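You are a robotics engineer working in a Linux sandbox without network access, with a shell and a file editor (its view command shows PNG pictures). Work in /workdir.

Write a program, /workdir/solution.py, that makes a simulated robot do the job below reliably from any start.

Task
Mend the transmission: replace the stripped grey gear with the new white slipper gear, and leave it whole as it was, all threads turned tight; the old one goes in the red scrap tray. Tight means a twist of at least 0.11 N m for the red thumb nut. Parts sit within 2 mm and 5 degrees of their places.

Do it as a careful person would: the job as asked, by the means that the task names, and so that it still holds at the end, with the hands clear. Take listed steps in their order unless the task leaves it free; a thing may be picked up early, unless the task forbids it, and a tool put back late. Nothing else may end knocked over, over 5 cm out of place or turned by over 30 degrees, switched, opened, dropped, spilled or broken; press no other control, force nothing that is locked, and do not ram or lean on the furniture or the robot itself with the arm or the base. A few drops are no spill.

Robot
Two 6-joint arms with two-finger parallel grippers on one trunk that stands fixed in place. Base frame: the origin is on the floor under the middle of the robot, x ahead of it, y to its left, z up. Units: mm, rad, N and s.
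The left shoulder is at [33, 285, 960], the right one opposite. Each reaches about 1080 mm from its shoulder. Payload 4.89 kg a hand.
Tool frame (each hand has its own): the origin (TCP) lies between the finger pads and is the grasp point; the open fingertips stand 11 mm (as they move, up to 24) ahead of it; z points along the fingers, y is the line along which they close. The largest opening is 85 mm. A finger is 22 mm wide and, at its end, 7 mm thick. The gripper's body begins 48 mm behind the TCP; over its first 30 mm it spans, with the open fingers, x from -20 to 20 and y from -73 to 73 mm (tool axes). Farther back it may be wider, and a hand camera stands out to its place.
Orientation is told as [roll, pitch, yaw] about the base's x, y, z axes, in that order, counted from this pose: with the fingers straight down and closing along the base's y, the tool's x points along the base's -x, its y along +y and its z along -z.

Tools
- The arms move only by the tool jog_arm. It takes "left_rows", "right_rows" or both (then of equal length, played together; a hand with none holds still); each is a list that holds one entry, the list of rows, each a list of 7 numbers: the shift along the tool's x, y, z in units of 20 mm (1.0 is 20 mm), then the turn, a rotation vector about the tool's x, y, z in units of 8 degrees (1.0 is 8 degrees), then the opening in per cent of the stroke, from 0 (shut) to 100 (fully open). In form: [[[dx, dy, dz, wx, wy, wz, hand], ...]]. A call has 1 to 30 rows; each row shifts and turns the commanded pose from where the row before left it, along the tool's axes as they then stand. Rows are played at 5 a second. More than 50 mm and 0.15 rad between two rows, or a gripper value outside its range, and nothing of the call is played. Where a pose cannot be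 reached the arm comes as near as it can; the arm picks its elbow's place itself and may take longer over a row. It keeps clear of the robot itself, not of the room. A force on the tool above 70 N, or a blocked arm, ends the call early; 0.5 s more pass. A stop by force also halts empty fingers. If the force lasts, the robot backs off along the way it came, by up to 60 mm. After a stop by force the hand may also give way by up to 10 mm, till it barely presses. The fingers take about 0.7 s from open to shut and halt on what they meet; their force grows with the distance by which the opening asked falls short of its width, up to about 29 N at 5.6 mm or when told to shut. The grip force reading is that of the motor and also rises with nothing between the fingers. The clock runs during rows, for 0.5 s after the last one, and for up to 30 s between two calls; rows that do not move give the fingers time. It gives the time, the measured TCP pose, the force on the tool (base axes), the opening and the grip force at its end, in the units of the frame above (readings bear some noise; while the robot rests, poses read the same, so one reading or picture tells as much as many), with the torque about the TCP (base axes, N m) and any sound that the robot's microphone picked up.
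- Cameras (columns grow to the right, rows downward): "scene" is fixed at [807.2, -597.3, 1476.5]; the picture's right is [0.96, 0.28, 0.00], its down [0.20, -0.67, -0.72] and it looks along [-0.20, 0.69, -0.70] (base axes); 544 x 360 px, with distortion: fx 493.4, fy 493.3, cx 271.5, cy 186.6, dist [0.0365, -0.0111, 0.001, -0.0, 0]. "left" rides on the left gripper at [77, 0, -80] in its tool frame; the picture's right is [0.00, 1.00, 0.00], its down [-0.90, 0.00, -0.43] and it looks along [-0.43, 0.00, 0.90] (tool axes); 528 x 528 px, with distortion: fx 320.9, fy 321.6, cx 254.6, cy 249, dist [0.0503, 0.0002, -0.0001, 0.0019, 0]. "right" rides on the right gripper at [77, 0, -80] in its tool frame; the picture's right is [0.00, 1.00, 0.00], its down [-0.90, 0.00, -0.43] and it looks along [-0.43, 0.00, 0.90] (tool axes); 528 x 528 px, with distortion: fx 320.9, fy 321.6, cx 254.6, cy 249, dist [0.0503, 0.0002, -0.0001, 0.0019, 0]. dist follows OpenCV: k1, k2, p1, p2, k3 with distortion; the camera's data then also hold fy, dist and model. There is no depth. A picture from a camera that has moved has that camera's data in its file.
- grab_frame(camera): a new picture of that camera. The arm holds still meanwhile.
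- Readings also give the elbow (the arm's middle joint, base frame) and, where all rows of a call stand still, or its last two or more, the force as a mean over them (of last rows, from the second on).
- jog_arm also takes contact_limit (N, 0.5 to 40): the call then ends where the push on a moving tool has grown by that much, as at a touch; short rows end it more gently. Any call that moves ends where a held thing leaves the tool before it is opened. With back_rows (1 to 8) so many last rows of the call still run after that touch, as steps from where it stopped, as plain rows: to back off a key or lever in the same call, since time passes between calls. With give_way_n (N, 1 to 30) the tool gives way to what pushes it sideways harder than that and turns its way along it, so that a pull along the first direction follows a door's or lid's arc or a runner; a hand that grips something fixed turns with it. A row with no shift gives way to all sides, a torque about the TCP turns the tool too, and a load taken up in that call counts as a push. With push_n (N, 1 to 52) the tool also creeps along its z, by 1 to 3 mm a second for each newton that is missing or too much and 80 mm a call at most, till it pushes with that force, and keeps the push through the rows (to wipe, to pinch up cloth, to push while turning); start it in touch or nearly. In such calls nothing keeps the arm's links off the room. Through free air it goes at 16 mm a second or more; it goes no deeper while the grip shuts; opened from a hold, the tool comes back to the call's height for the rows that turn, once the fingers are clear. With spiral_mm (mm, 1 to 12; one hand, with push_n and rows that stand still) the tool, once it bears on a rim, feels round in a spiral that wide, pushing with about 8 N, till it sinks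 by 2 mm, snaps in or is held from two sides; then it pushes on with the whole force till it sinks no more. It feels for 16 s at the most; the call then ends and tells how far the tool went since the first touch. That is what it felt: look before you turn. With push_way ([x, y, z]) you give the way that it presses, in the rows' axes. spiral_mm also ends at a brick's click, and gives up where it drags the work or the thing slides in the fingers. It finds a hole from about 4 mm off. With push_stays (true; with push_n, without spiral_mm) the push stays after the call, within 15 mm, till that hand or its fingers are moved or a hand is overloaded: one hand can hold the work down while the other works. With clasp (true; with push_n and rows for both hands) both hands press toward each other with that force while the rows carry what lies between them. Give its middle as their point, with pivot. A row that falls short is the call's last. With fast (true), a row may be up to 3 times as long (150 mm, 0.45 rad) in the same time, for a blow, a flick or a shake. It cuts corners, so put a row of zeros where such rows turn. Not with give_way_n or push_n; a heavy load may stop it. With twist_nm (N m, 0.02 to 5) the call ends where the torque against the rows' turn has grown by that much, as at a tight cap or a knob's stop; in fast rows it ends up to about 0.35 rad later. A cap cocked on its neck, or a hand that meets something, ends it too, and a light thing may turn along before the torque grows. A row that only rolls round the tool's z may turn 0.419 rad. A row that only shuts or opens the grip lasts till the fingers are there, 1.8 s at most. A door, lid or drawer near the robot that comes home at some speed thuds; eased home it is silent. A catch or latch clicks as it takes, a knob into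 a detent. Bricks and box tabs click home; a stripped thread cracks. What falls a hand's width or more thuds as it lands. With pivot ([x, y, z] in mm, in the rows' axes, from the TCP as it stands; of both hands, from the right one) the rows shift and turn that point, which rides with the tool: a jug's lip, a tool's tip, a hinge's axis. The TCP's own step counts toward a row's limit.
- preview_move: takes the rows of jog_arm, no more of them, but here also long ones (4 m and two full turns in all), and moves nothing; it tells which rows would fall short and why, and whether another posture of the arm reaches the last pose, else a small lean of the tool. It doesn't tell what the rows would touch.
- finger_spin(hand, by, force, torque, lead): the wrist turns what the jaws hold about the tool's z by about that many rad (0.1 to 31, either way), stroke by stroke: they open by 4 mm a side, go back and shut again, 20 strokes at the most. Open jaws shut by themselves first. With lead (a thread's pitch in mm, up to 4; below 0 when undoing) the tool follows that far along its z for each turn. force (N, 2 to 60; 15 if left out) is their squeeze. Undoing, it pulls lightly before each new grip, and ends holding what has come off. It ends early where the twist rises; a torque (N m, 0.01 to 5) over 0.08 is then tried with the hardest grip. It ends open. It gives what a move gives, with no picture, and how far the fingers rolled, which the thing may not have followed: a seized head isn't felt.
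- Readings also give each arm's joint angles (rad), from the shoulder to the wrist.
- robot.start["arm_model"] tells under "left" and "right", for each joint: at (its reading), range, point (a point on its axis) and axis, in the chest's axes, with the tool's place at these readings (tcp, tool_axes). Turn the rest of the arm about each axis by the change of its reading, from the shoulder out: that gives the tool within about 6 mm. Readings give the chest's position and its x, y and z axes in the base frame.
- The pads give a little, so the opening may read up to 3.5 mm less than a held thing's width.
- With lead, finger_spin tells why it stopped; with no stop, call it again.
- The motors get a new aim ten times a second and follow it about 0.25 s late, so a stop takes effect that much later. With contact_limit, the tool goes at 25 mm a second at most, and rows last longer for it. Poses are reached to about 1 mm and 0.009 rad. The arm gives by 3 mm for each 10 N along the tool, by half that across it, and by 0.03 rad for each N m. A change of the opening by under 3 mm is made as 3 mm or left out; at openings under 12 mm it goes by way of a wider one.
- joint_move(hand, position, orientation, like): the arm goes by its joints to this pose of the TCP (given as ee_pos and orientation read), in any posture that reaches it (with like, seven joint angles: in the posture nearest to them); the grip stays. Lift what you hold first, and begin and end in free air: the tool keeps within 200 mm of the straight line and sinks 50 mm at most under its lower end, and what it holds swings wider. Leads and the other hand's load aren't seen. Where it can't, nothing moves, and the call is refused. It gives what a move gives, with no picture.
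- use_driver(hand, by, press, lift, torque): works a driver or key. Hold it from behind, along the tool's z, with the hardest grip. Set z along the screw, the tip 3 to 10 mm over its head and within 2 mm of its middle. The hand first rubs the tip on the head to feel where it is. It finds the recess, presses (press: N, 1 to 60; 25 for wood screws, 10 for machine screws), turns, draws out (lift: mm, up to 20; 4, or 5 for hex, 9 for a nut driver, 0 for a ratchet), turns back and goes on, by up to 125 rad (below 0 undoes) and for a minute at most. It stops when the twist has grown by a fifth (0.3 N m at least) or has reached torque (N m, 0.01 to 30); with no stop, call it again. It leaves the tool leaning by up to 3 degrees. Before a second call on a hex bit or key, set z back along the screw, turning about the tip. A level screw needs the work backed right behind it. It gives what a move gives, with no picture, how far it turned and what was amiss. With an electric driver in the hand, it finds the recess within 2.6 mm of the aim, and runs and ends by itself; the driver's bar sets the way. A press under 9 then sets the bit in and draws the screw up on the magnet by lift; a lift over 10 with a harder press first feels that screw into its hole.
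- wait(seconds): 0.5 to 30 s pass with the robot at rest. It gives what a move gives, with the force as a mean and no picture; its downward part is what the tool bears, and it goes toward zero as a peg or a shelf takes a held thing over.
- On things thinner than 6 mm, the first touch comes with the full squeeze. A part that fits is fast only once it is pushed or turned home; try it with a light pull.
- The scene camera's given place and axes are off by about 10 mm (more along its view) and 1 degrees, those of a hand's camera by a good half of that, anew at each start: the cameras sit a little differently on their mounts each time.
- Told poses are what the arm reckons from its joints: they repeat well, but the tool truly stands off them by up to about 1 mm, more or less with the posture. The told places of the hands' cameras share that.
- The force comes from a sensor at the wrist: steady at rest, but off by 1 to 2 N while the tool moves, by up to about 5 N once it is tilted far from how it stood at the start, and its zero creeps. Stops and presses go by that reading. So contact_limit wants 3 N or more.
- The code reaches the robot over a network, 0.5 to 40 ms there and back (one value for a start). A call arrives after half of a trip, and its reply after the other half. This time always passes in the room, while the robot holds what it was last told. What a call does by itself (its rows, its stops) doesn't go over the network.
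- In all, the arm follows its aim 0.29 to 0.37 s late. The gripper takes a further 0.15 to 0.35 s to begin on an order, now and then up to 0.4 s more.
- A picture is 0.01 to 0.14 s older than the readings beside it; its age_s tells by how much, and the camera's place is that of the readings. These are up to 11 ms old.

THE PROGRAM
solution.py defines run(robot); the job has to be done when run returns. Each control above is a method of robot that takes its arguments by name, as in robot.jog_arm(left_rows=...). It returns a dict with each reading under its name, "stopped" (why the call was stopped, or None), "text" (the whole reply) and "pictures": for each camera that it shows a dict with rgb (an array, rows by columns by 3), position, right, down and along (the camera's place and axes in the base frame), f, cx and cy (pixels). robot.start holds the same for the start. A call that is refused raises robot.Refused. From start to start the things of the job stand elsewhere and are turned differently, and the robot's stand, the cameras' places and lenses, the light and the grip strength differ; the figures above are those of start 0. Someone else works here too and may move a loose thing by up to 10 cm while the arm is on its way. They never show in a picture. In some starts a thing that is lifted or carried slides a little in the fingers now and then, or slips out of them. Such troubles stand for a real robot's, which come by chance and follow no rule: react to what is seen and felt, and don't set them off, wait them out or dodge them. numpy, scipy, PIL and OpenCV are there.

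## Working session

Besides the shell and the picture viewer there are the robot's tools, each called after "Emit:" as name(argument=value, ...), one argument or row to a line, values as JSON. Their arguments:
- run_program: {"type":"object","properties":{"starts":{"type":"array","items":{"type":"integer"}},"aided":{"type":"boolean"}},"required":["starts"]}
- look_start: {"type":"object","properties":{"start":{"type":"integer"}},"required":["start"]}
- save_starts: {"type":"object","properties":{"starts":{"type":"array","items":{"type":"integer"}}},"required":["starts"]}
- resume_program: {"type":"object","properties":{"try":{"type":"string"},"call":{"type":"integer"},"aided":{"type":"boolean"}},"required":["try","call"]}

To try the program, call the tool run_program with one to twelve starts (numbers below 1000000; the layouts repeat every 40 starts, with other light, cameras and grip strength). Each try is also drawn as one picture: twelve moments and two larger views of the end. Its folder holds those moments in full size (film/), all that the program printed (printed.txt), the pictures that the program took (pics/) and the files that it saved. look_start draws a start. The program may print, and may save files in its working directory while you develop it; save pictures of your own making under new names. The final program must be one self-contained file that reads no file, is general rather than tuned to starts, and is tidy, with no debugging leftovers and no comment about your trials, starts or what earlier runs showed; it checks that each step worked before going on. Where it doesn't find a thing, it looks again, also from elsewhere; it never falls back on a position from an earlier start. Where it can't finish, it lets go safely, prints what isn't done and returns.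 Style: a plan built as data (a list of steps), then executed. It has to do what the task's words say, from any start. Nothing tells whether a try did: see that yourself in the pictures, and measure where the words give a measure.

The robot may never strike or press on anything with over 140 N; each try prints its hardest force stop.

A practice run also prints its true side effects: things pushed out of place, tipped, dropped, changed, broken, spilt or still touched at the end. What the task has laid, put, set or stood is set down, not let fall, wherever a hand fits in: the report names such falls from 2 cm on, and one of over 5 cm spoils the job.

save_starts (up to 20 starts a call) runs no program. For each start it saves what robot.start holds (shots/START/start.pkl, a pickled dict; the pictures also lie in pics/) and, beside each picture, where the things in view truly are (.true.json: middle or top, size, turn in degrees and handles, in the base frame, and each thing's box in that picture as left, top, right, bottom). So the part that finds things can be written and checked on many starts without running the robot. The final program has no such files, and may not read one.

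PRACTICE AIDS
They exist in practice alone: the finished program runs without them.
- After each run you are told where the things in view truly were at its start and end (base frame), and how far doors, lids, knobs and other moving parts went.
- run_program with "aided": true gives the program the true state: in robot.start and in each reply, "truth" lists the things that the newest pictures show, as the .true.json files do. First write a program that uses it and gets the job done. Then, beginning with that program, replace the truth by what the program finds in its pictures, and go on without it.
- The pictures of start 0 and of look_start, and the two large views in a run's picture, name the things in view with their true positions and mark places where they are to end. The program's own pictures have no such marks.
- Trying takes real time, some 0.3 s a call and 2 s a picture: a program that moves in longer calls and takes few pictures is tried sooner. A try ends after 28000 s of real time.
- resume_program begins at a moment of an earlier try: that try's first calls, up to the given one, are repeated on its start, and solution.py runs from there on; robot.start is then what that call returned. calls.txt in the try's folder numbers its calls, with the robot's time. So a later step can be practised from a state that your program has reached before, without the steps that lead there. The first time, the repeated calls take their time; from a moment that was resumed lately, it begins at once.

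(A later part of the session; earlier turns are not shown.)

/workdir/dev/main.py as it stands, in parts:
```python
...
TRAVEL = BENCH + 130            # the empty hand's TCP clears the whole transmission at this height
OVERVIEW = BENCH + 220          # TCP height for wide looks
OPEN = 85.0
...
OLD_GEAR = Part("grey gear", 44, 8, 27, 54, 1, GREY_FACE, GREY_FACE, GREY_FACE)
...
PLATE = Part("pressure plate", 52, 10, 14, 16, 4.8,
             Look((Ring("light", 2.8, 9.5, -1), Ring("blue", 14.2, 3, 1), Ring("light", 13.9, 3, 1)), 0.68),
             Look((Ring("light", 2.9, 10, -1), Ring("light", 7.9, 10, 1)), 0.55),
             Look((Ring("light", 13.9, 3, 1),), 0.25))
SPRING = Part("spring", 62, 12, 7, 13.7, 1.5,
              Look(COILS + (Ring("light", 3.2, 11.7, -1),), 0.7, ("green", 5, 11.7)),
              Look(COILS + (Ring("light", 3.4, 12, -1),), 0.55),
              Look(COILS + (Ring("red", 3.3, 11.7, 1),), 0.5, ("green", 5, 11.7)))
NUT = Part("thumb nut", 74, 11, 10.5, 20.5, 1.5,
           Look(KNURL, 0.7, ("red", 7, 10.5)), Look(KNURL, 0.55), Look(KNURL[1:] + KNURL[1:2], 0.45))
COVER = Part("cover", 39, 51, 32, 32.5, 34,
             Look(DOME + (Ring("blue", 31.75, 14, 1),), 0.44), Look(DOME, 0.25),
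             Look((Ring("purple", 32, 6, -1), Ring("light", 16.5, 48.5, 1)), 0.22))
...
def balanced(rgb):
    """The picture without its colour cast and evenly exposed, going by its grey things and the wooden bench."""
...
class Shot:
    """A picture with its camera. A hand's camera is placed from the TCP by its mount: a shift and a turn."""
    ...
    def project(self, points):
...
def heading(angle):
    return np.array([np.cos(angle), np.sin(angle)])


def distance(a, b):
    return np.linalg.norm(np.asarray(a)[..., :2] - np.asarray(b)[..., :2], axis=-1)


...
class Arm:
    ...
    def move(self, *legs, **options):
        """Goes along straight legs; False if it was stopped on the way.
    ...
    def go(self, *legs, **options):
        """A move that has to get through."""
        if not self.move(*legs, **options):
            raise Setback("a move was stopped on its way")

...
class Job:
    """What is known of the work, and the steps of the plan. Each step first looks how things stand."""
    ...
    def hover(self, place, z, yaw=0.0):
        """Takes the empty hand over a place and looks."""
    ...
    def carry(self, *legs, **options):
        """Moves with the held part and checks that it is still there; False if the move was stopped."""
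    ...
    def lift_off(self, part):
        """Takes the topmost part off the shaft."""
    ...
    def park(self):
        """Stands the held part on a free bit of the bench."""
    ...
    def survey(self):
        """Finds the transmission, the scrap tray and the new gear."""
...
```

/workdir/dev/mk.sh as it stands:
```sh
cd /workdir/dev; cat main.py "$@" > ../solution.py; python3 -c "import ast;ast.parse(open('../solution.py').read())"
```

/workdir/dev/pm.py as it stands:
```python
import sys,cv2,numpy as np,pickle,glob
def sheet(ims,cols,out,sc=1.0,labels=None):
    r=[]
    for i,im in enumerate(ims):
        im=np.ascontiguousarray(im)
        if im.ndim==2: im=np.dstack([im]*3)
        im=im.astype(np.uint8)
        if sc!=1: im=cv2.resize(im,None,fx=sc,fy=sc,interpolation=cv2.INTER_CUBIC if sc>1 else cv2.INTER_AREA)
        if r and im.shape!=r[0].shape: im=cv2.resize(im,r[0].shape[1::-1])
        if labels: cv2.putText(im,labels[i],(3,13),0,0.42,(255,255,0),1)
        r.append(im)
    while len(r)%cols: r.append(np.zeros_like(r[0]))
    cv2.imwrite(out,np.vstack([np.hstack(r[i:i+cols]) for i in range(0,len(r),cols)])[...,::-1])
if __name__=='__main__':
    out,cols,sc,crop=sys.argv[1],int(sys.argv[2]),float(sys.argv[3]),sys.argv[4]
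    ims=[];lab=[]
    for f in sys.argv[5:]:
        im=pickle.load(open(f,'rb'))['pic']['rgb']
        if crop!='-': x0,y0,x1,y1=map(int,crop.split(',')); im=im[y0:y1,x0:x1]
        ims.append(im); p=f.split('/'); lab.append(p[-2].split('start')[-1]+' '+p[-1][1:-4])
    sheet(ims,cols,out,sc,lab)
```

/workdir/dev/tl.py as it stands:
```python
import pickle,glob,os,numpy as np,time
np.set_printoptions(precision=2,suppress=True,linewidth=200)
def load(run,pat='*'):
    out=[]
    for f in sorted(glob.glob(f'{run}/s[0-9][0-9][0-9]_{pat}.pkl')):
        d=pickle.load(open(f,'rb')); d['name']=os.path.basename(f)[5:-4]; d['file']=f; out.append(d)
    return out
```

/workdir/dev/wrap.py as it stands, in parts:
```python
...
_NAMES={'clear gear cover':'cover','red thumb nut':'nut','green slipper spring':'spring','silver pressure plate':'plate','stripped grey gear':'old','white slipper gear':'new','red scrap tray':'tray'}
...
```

```bash
cd /workdir; python3 dev/pm.py /tmp/a.png 4 0.65 - runs/019_start121/s051* runs/019_start121/s053* runs/019_start32/s008* $(ls runs/019_start32/s*fit-pick_up* | head -4) runs/019_start37/s017* ; sed -n '118,140p' runs/019_start37/log.txt | cut -c1-170; grep "white gear" runs/019_start32/log.txt | head -16 | cut -c1-100; grep -B3 -A6 "askew" runs/019_start25/log.txt | cut -c1-150
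```

```text
[166.1 #90]       find spring.loose [650.1 160.9] score 0.98/0.70 span 15
[167.5 #91] l take_off>hover>rise [650.5 160.4 879.8] yaw -0.40 gap 84.7 sq 0.1 f [-0.2  0.1 -0.1] tw -0.02 
[169.4 #92] l take_off>hover [686.   51.2 870.1] yaw 0.00 gap 84.7 sq 0.1 f [-0.2  0.4 -0.1] tw -0.01 
[169.4 #93]   pic 16 take_off>hover>look
[170.9 #94] l take_off>lift_off>reach_for [686.   51.2 870.1] yaw 0.00 gap 30.0 sq 0.1 f [0.2 0.3 0.3] tw -0.01 
[172.1 #95] l take_off>lift_off>reach_for>centre_on [686.7  49.9 870.6] yaw 0.00 gap 30.0 sq 0.0 f [-0.2 -0.1  0.1] tw -0.01 
[173.2 #96] l take_off>lift_off>reach_for>centre_on [686.8  50.5 870.2] yaw 0.00 gap 30.0 sq 0.1 f [-0.3  0.2  0.1] tw -0.01 
[175.5 #97] l take_off>lift_off>reach_for [687.1  50.2 830.8] yaw 0.00 gap 30.0 sq 0.2 f [-0.2 -0.5  0.5] tw -0.02 
[176.8 #98] l take_off>lift_off>grip [687.2  50.3 831.3] yaw 0.00 gap 16.1 sq 34.9 f [ 0.2 -1.1  2.3] tw -0.01 
[178.7 #99] l take_off>lift_off>lift [686.9  50.1 870.7] yaw 0.00 gap 16.1 sq 34.9 f [0.3 0.1 0. ] tw -0.04 
[180.1 #100] l take_off>park [595.2 -21.6 870.4] yaw 0.00 gap 16.1 sq 35.2 f [0.4 0.3 0. ] tw -0.02 
[181.4 #101] l take_off>park>set_down [595.1 -22.  807.1] yaw 0.00 gap 16.1 sq 34.0 f [-0.3  0.3  0.4] tw -0.01 
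[183.2 #102] l take_off>park>set_down [594.9 -21.8 787.2] yaw 0.00 gap 16.1 sq 34.8 f [0.2 0.1 1.5] tw -0.02 stopped in row 7 (left hand): TOUCH
[183.2 #102] SETBACK something is in the way under the pressure plate
[186.2 #103] l recover [594.6 -21.5 870.9] yaw 0.00 gap 16.1 sq 35.0 f [ 0.1  0.1 -0.2] tw -0.04 
[187.7 #104] l recover>park [750.9 -45.4 870.8] yaw -0.20 gap 16.1 sq 34.9 f [-0.7  0.2 -0.1] tw -0.04 
[189.1 #105] l recover>park>set_down [751.2 -45.5 807.1] yaw -0.20 gap 16.1 sq 35.2 f [0.1 0.  0.4] tw -0.01 
[191.6 #106] l recover>park>set_down [751.4 -45.6 779.5] yaw -0.20 gap 16.1 sq 34.7 f [-0.2  0.3  1.6] tw -0.01 stopped in row 10 (left hand): TOUCH
[193.5 #107] l recover>park>set_down>let_go [751.1 -45.4 814.4] yaw -0.20 gap 29.5 sq 0.0 f [-0.5  0.2 -0.3] tw -0.03 
[195.4 #108] l recover>park>hover [751.2 -45.4 814.5] yaw -0.20 gap 85.2 sq 0.0 f [ 0.1  0.  -0.4] tw -0.04 
[195.4 #109]       TRUE plate [750.0, -46.0, 755.0] yaw -56.0 tilt 0
[195.4 #109]       TRUE old [593.0, -25.0, 754.0] yaw -47.0 tilt 0
[195.4 #109]   pic 17 recover>park>hover>look
[ 24.8 #19]       find white gear.loose [ 866.3 -129.6] score 0.63/0.55 span 350
[225.1 #132]       find white gear.loose None score 0.06/0.55 span 4
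[228.3 #135]       find white gear.loose None score 0.44/0.55 span 140
[229.7 #137]       find white gear.loose None score 0.36/0.55 span 200
[232.6 #140]       find white gear.loose None score 0.49/0.55 span 200
[234.2 #142]       find white gear.loose None score 0.36/0.55 span 200
[237.8 #145]       find white gear.loose None score 0.45/0.55 span 200
[242.2 #147]       find white gear.loose None score 0.46/0.55 span 400
[245.9 #149]       find white gear.loose None score 0.38/0.55 span 220
[247.9 #151]       find white gear.loose None score 0.37/0.55 span 220
[249.6 #153]       find white gear.loose None score 0.43/0.55 span 220
[251.8 #155]       find white gear.loose None score 0.41/0.55 span 220
[254.0 #157]       find white gear.loose None score 0.36/0.55 span 220
[256.1 #159]       find white gear.loose None score 0.40/0.55 span 220
[256.1 #159] SETBACK the white gear is not to be seen
[259.6 #163]       find white gear.loose None score 0.32/0.55 span 140
[327.8 #206]       TRUE nut [687.0, -21.0, 848.0] yaw 80.0 tilt 1
[327.8 #206]   pic 36 screw_on>start_thread>line_up>look
[327.8 #206]       find thumb nut.held None score 0.55/0.55 span 6
[327.8 #206] SETBACK the thumb nut sits askew in the fingers
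[328.7 #207] r recover [685.6 -20.9 868.1] yaw -3.05 gap 20.4 sq 41.0 f [0.2 0.4 0.5] tw 0.01 
[331.2 #208] r recover>park [685.5 -20.9 867.9] yaw -0.39 gap 20.4 sq 40.0 f [0.1 0.1 0. ] tw 0.02 
[332.5 #209] r recover>park [644.   86.3 867.6] yaw -0.39 gap 20.4 sq 40.8 f [ 0.3 -0.5  0.1] tw 0.01 
[333.8 #210] r recover>park>set_down [644.2  86.4 804. ] yaw -0.39 gap 20.4 sq 40.7 f [0.4 0.  0.4] tw 0.02 
[336.3 #211] r recover>park>set_down [644.2  86.3 775.2] yaw -0.39 gap 20.4 sq 40.8 f [0.1 0.  1.1] tw 0.01 stopped in row 10 (right hand): TOUCH
[338.2 #212] r recover>park>set_down>let_go [644.3  86.4 810.1] yaw -0.39 gap 34.4 sq 0.2 f [0.1 0.  0. ] tw 0.0 
```

View /tmp/a.png

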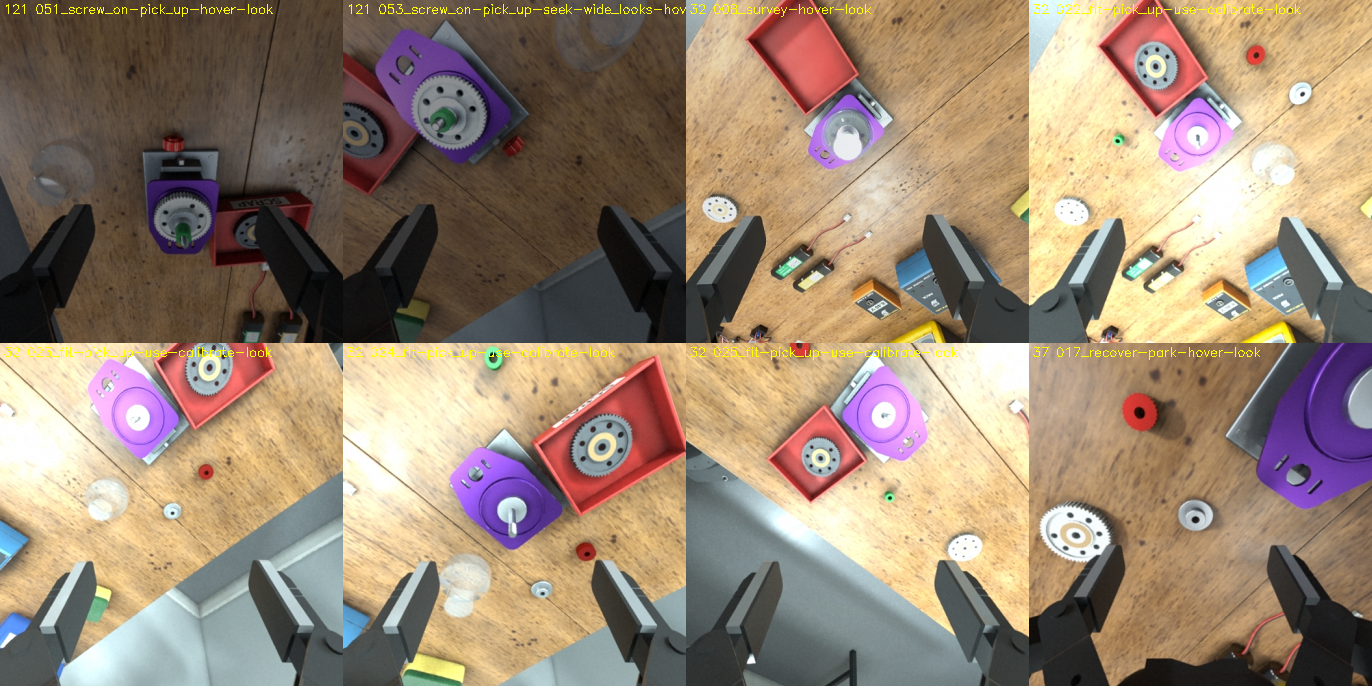

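```bash
cd /workdir; ls runs/019_start37/film; tail -12 runs/019_start37/calls.txt | cut -c1-150; python3 dev/pm.py /tmp/b.png 2 2.2 120,130,400,330 runs/019_start37/s016* runs/019_start37/s018*; sed -n '140,152p' runs/019_start37/log.txt | cut -c1-150;  grep -h "take_off>lift_off>grip.*gap 1[56]" runs/01[459]*/log.txt | cut -c1-130
```

```text
00_0s.png
01_17s.png
02_26s.png
03_45s.png
04_64s.png
05_79s.png
06_95s.png
07_111s.png
08_135s.png
09_159s.png
10_179s.png
11_202s.png
104 187.7 s jog_arm
105 189.1 s jog_arm
106 191.6 s jog_arm
107 193.5 s jog_arm
108 195.4 s jog_arm
109 195.4 s grab_frame
110 197.0 s jog_arm
111 197.0 s grab_frame
112 199.6 s jog_arm
113 199.7 s grab_frame
114 201.7 s jog_arm
115 201.7 s grab_frame
[195.4 #109]   pic 17 recover>park>hover>look
[195.4 #109]       find pressure plate.loose [750.5 -45.2] score 0.96/0.68 span 15
[197.0 #110] l take_off>seek>wide_looks>hover [749.8 -44.5 880.1] yaw -0.00 gap 85.2 sq 0.0 f [ 0.3 -0.2  0.1] tw -0.03 
[197.0 #111]   pic 18 take_off>seek>wide_looks>hover>look
[197.0 #111]       find pressure plate.loose [750.2 -45.2] score 0.96/0.68 span 200
[199.6 #112] l scrap>hover [521.3 113.7 910.4] yaw 0.01 gap 85.2 sq 0.0 f [ 0.   0.1 -0.1] tw -0.01 
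[199.6 #113]   pic 19 scrap>hover>look
[199.6 #113]       tray (array([518.1, 106.5]), -45)
[201.7 #114] l scrap>inspect_shaft>hover [686.   50.2 870.7] yaw 0.01 gap 85.2 sq 0.0 f [-0.4  0.1  0.6] tw -0.03 
[201.7 #115]   pic 20 scrap>inspect_shaft>hover>look
[201.7 #115]       find thumb nut.fitted None score 0.32/0.45 span 4
[201.7 #115]       find spring.fitted None score 0.00/0.50 span 4
[201.7 #115]       find grey gear.loose None score 0.47/0.64 span 4
[180.4 #98] r take_off>lift_off>grip [720.9  13.6 830.7] yaw -0.00 gap 16.0 sq 29.0 f [ 0.3 -0.1  0.6] tw -0.01 
[163.8 #92] l take_off>lift_off>grip [791.6  86.5 831.6] yaw -0.00 gap 15.9 sq 38.7 f [-0.3  0.7  0.2] tw 0.01 
[166.5 #92] l take_off>lift_off>grip [791.7  84.7 831.1] yaw 0.00 gap 15.9 sq 34.7 f [ 0.8 -0.5  0.1] tw 0.0 
[166.1 #89] l take_off>lift_off>grip [721.2  84.6 830.8] yaw 0.00 gap 16.1 sq 39.6 f [ 0.6 -0.9  0.6] tw 0.0 
[164.8 #94] r take_off>lift_off>grip [687.1 -21.5 831.1] yaw 0.00 gap 16.0 sq 32.3 f [-0.7 -0.1  1. ] tw 0.02 
[176.4 #96] r take_off>lift_off>grip [686.6 -21.1 831.2] yaw 0.00 gap 16.1 sq 39.1 f [-0.5  0.7  3. ] tw 0.01 
[168.7 #98] r take_off>lift_off>grip [686.6 -21.  830.7] yaw 0.00 gap 15.9 sq 29.0 f [-0.5 -0.4  1.2] tw -0.01 
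[172.3 #96] r take_off>lift_off>grip [722.9  13.9 831. ] yaw 0.00 gap 16.0 sq 36.8 f [-0.2 -0.6  0.4] tw 0.0 
[174.5 #96] r take_off>lift_off>grip [686.9 -21.2 830.8] yaw 0.00 gap 16.0 sq 31.0 f [-0.7 -0.1  0.9] tw 0.02 
[170.6 #96] l take_off>lift_off>grip [792.6  84.3 830.8] yaw 0.00 gap 15.9 sq 27.7 f [-0.1  0.2  0.5] tw 0.0 
[167.9 #93] l take_off>lift_off>grip [722.5  85.  830.7] yaw -0.00 gap 15.9 sq 32.0 f [-0.5  0.2  0.8] tw 0.0 
[169.6 #93] r take_off>lift_off>grip [721.4  13.8 831.5] yaw 0.00 gap 16.0 sq 28.5 f [-0.8 -0.3  0.9] tw 0.0 
[166.9 #92] l take_off>lift_off>grip [793.3  86.4 831.3] yaw 0.00 gap 16.0 sq 35.4 f [-0.1 -1.1  0.6] tw 0.0 
[173.7 #100] l take_off>lift_off>grip [757.5  49.6 831.4] yaw 0.00 gap 16.0 sq 41.4 f [0.  0.2 0.9] tw 0.02 
[164.6 #91] l take_off>lift_off>grip [820.2   0.9 831. ] yaw -0.00 gap 16.0 sq 42.0 f [-0.4  0.4 -0.3] tw 0.02 
[165.4 #95] l take_off>lift_off>grip [651.8  14.  831.1] yaw 0.00 gap 16.1 sq 38.7 f [0.5 0.2 0.4] tw -0.02 
[171.4 #99] l take_off>lift_off>grip [687.2  49.7 830.5] yaw 0.00 gap 16.0 sq 36.3 f [-0.8  0.5  0.3] tw 0.01 
[168.6 #99] r take_off>lift_off>grip [721.7  13.8 830.7] yaw 0.00 gap 16.0 sq 31.7 f [0.4 0.7 0.2] tw 0.02 
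[173.6 #95] l take_off>lift_off>grip [793.9  84.5 831.1] yaw 0.00 gap 16.0 sq 27.5 f [0.1 0.2 0.6] tw 0.0 
[166.6 #91] r take_off>lift_off>grip [722.8  14.1 831.1] yaw 0.00 gap 16.0 sq 31.7 f [0.4 0.  0.6] tw -0.01 
[171.8 #98] r take_off>lift_off>grip [686.9 -21.4 830.7] yaw -0.00 gap 16.0 sq 39.5 f [0.9 0.6 0.8] tw 0.0 
[167.6 #90] l take_off>lift_off>grip [721.6  14.4 831. ] yaw -0.00 gap 15.8 sq 35.8 f [-0.2  0.3  0.3] tw 0.01 
[173.2 #94] r take_off>lift_off>grip [685.7 -21.4 831.1] yaw 0.00 gap 15.9 sq 37.7 f [-0.3  0.9  1.2] tw 0.0 
[171.7 #95] r take_off>lift_off>grip [687.2 -20.7 831.4] yaw 0.00 gap 16.0 sq 41.0 f [ 0.2 -0.2  0.4] tw 0.0 
[162.9 #90] l take_off>lift_off>grip [722.7  84.8 830.7] yaw 0.00 gap 16.1 sq 30.0 f [ 0.2 -0.1  0. ] tw 0.01 
[176.8 #98] l take_off>lift_off>grip [687.2  50.3 831.3] yaw 0.00 gap 16.1 sq 34.9 f [ 0.2 -1.1  2.3] tw -0.01 
[162.8 #92] l take_off>lift_off>grip [650.9  84.9 830.8] yaw 0.00 gap 16.0 sq 38.5 f [-0.5  0.3  0.6] tw 0.02 
```

View /workdir/runs/019_start37/film.png

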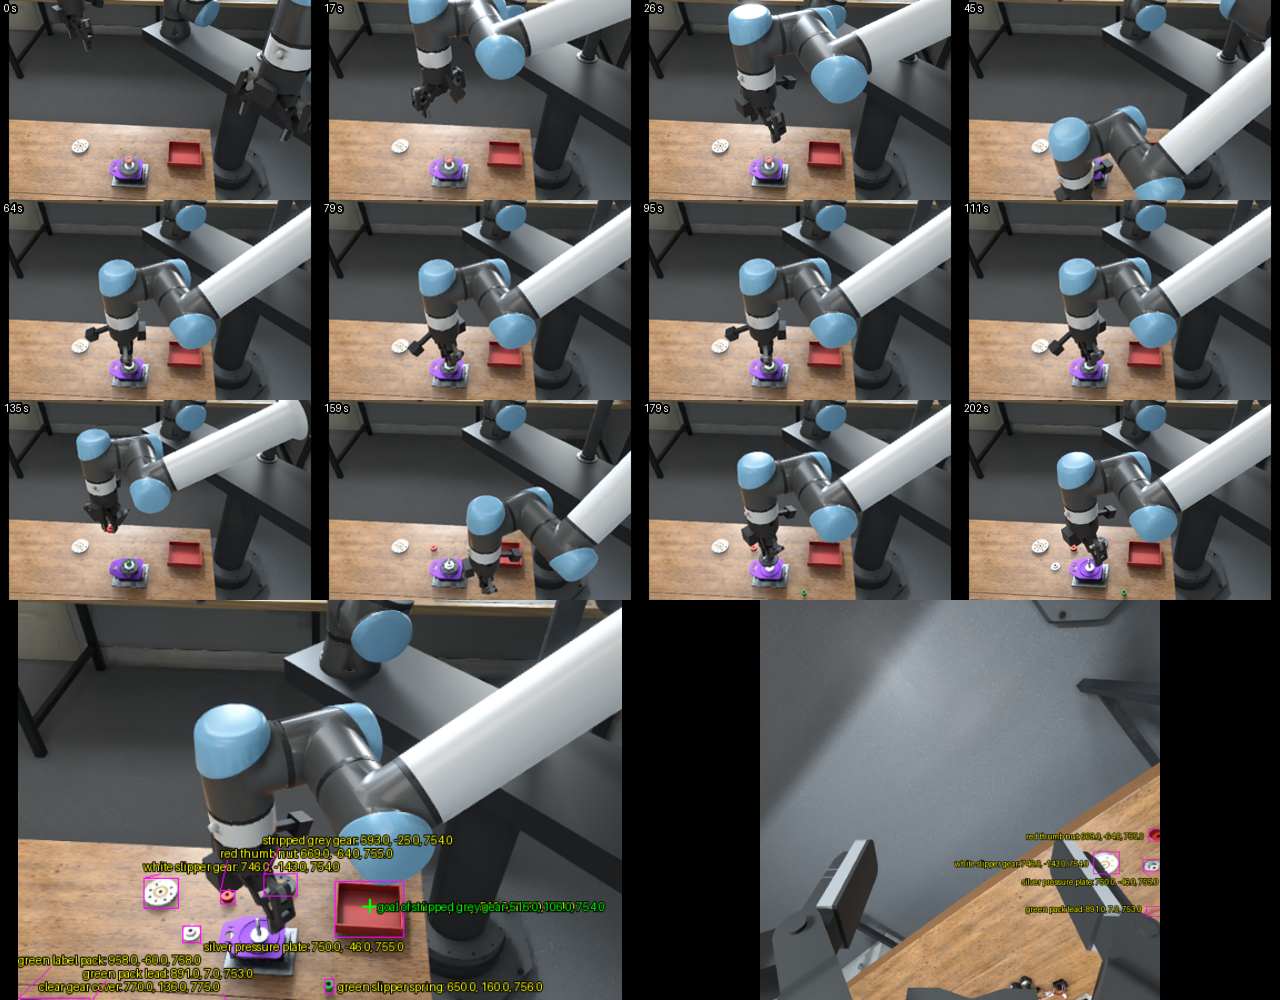

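```bash
cd /workdir; python3 - <<'E'
import cv2,numpy as np
a=cv2.imread('runs/019_start37/film/10_179s.png'); print(a.shape)
h,w=a.shape[:2]
c=cv2.resize(a[int(h*.6):h,int(w*.25):int(w*.6)],None,fx=3.2*544/w,fy=3.2*544/w,interpolation=cv2.INTER_CUBIC)
b=cv2.imread('/tmp/b.png')[:,:616]
b=cv2.resize(b,(int(b.shape[1]*c.shape[0]/b.shape[0]),c.shape[0]))
cv2.imwrite('/tmp/a.png',np.hstack([c,b]))
E
grep -n "heard" runs/019_start37/log.txt | cut -c1-170
```

```text
(400, 640, 3)
50:[ 39.4 #28] l take_off>lift_off>lift [686.8  49.8 899. ] yaw 0.00 gap 32.4 sq 34.5 f [ 0.4 -0.1 -0.6] tw -0.02 heard: pop
```

View /tmp/a.png

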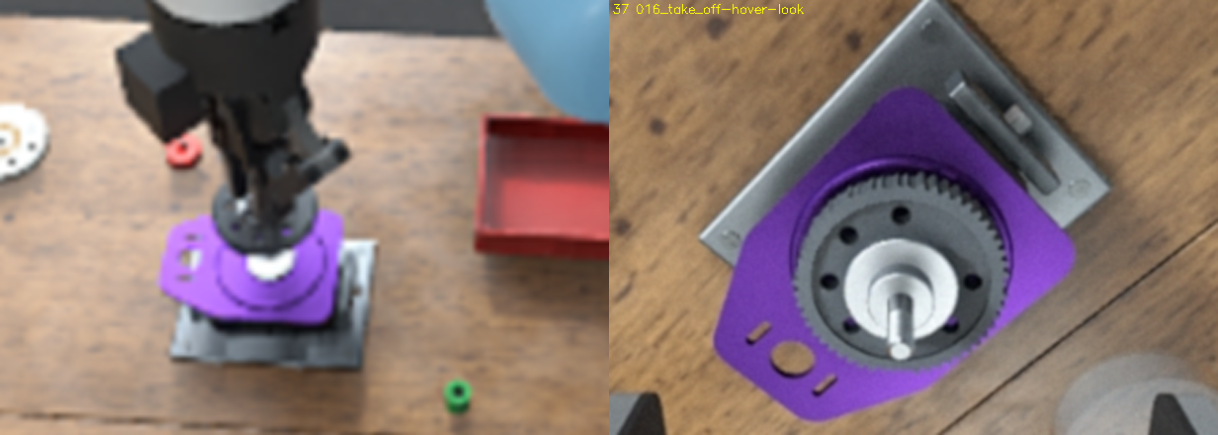

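```bash
cd /workdir; cat > dev/crop.py <<'E'
import sys; sys.path.insert(0,'/workdir/dev')
from main import *
from tl import *
from pm import sheet
def crop(d,pt,mm=25,size=220,bal=True):
    s=Shot(d['pic'],d['p'],d['mount']); pt=np.array(pt,float); u,v=s.project(pt)
    h=mm*s.focal[0]/((pt-s.position)@s.axes[2]); im=np.clip(balanced(d['pic']['rgb']),0,255) if bal else d['pic']['rgb']
    if not(0<u<im.shape[1] and 0<v<im.shape[0]): return None
    k=size/2/h; return cv2.warpAffine(im,np.array([[k,0,size/2-k*u],[0,k,size/2-k*v]]),(size,size),flags=cv2.INTER_CUBIC).clip(0,255)
if __name__=='__main__':
    ims=[];lab=[]
    for d in load('/workdir/runs/019_start121')[45:54]:
        if d['side']!='scene': ims.append(crop(d,[742,124,761],22)); lab.append(d['file'].split('/')[-1][:4])
    ims=ims[:6];lab=lab[:6]
    for d in load('/workdir/runs/019_start32','fit*')[5:14]:
        c=crop(d,[867,-130,758],40)
        if c is not None and len(ims)<12: ims.append(c); lab.append(d['file'].split('/')[-1][:4])
    sheet(ims,6,'/tmp/a.png',1,lab)
E
python3 dev/crop.py
```

```text
(no output)
```

View /tmp/a.png

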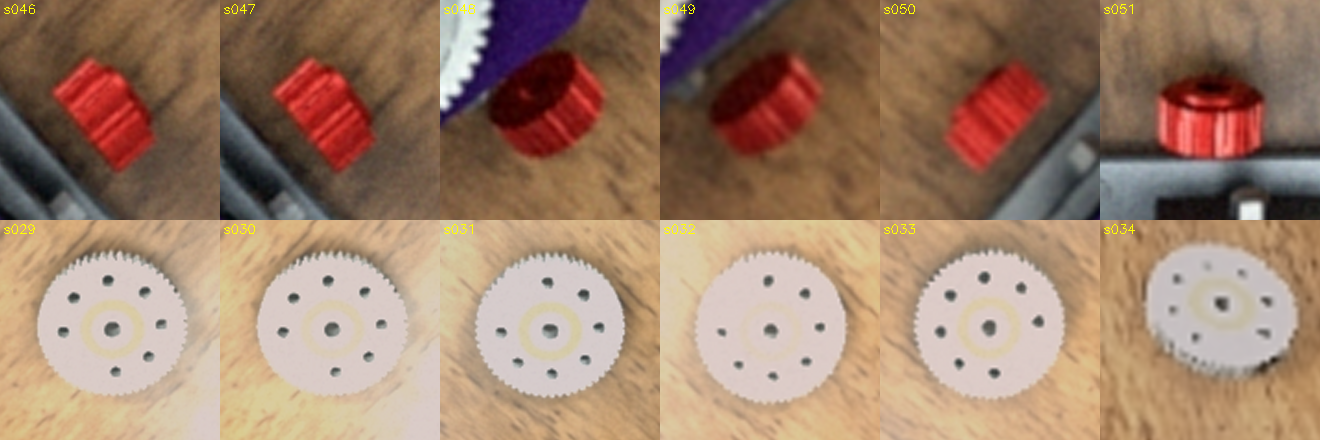

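```bash
cd /workdir; cat > dev/drop.py <<'E'

# ======== experiment: how parts land ========
import random as _rnd
def _views(job,part):
    job.arm.go(dict(gap=OPEN),dict(z=TRAVEL+20))
    job.hover(job.shaft,OVERVIEW)
    key=_NAMES[next(n for n in _NAMES if n.endswith(part.name.split()[-1]) and part.name.split()[0] in n)]
    (c,tilt)=_ST['truth'][key]; c=np.array(c)
    if distance(c,job.shaft)<250:
        for yaw in (0,1.6,-1.6): job.hover(c[:2],TRAVEL,yaw)
    (c,tilt)=_ST['truth'][key]; c=np.array(c); job.places[part]=c[:2]
    print('LANDED',key,(c-[*job.shaft,750]).round(),'r',round(distance(c,job.shaft)),'tilt',tilt)
    return c
def _drop(job,part):
    arm=job.arm; way=_rnd.choice([4,8,15,25,35,50]); a=_rnd.uniform(0,6.28)
    job.carry(dict(yaw=0)); job.carry(dict(to=arm.shaft+way*heading(a),rest=1))
    arm.move(dict(gap=part.width+4)); job.held=None
    print('way',way,end=' '); return _views(job,part)
def _run(robot):
    _rnd.seed(float(robot.start['left_ee_pos'][0])+_time.time())
    job=Job(robot); job.survey()
    try:
        for part in (COVER,NUT,SPRING,PLATE,OLD_GEAR):
            job.hover(job.arm.shaft,TRAVEL-10); job.lift_off(part)
            if part is COVER and _rnd.random()<0.6: job.park(); continue
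            c=_drop(job,part)
            if distance(c,job.shaft)<40 and c[2]>785: break
    except Setback as e: print(e)
E
sh dev/mk.sh wrap.py drop.py
```

```text
(no output)
```

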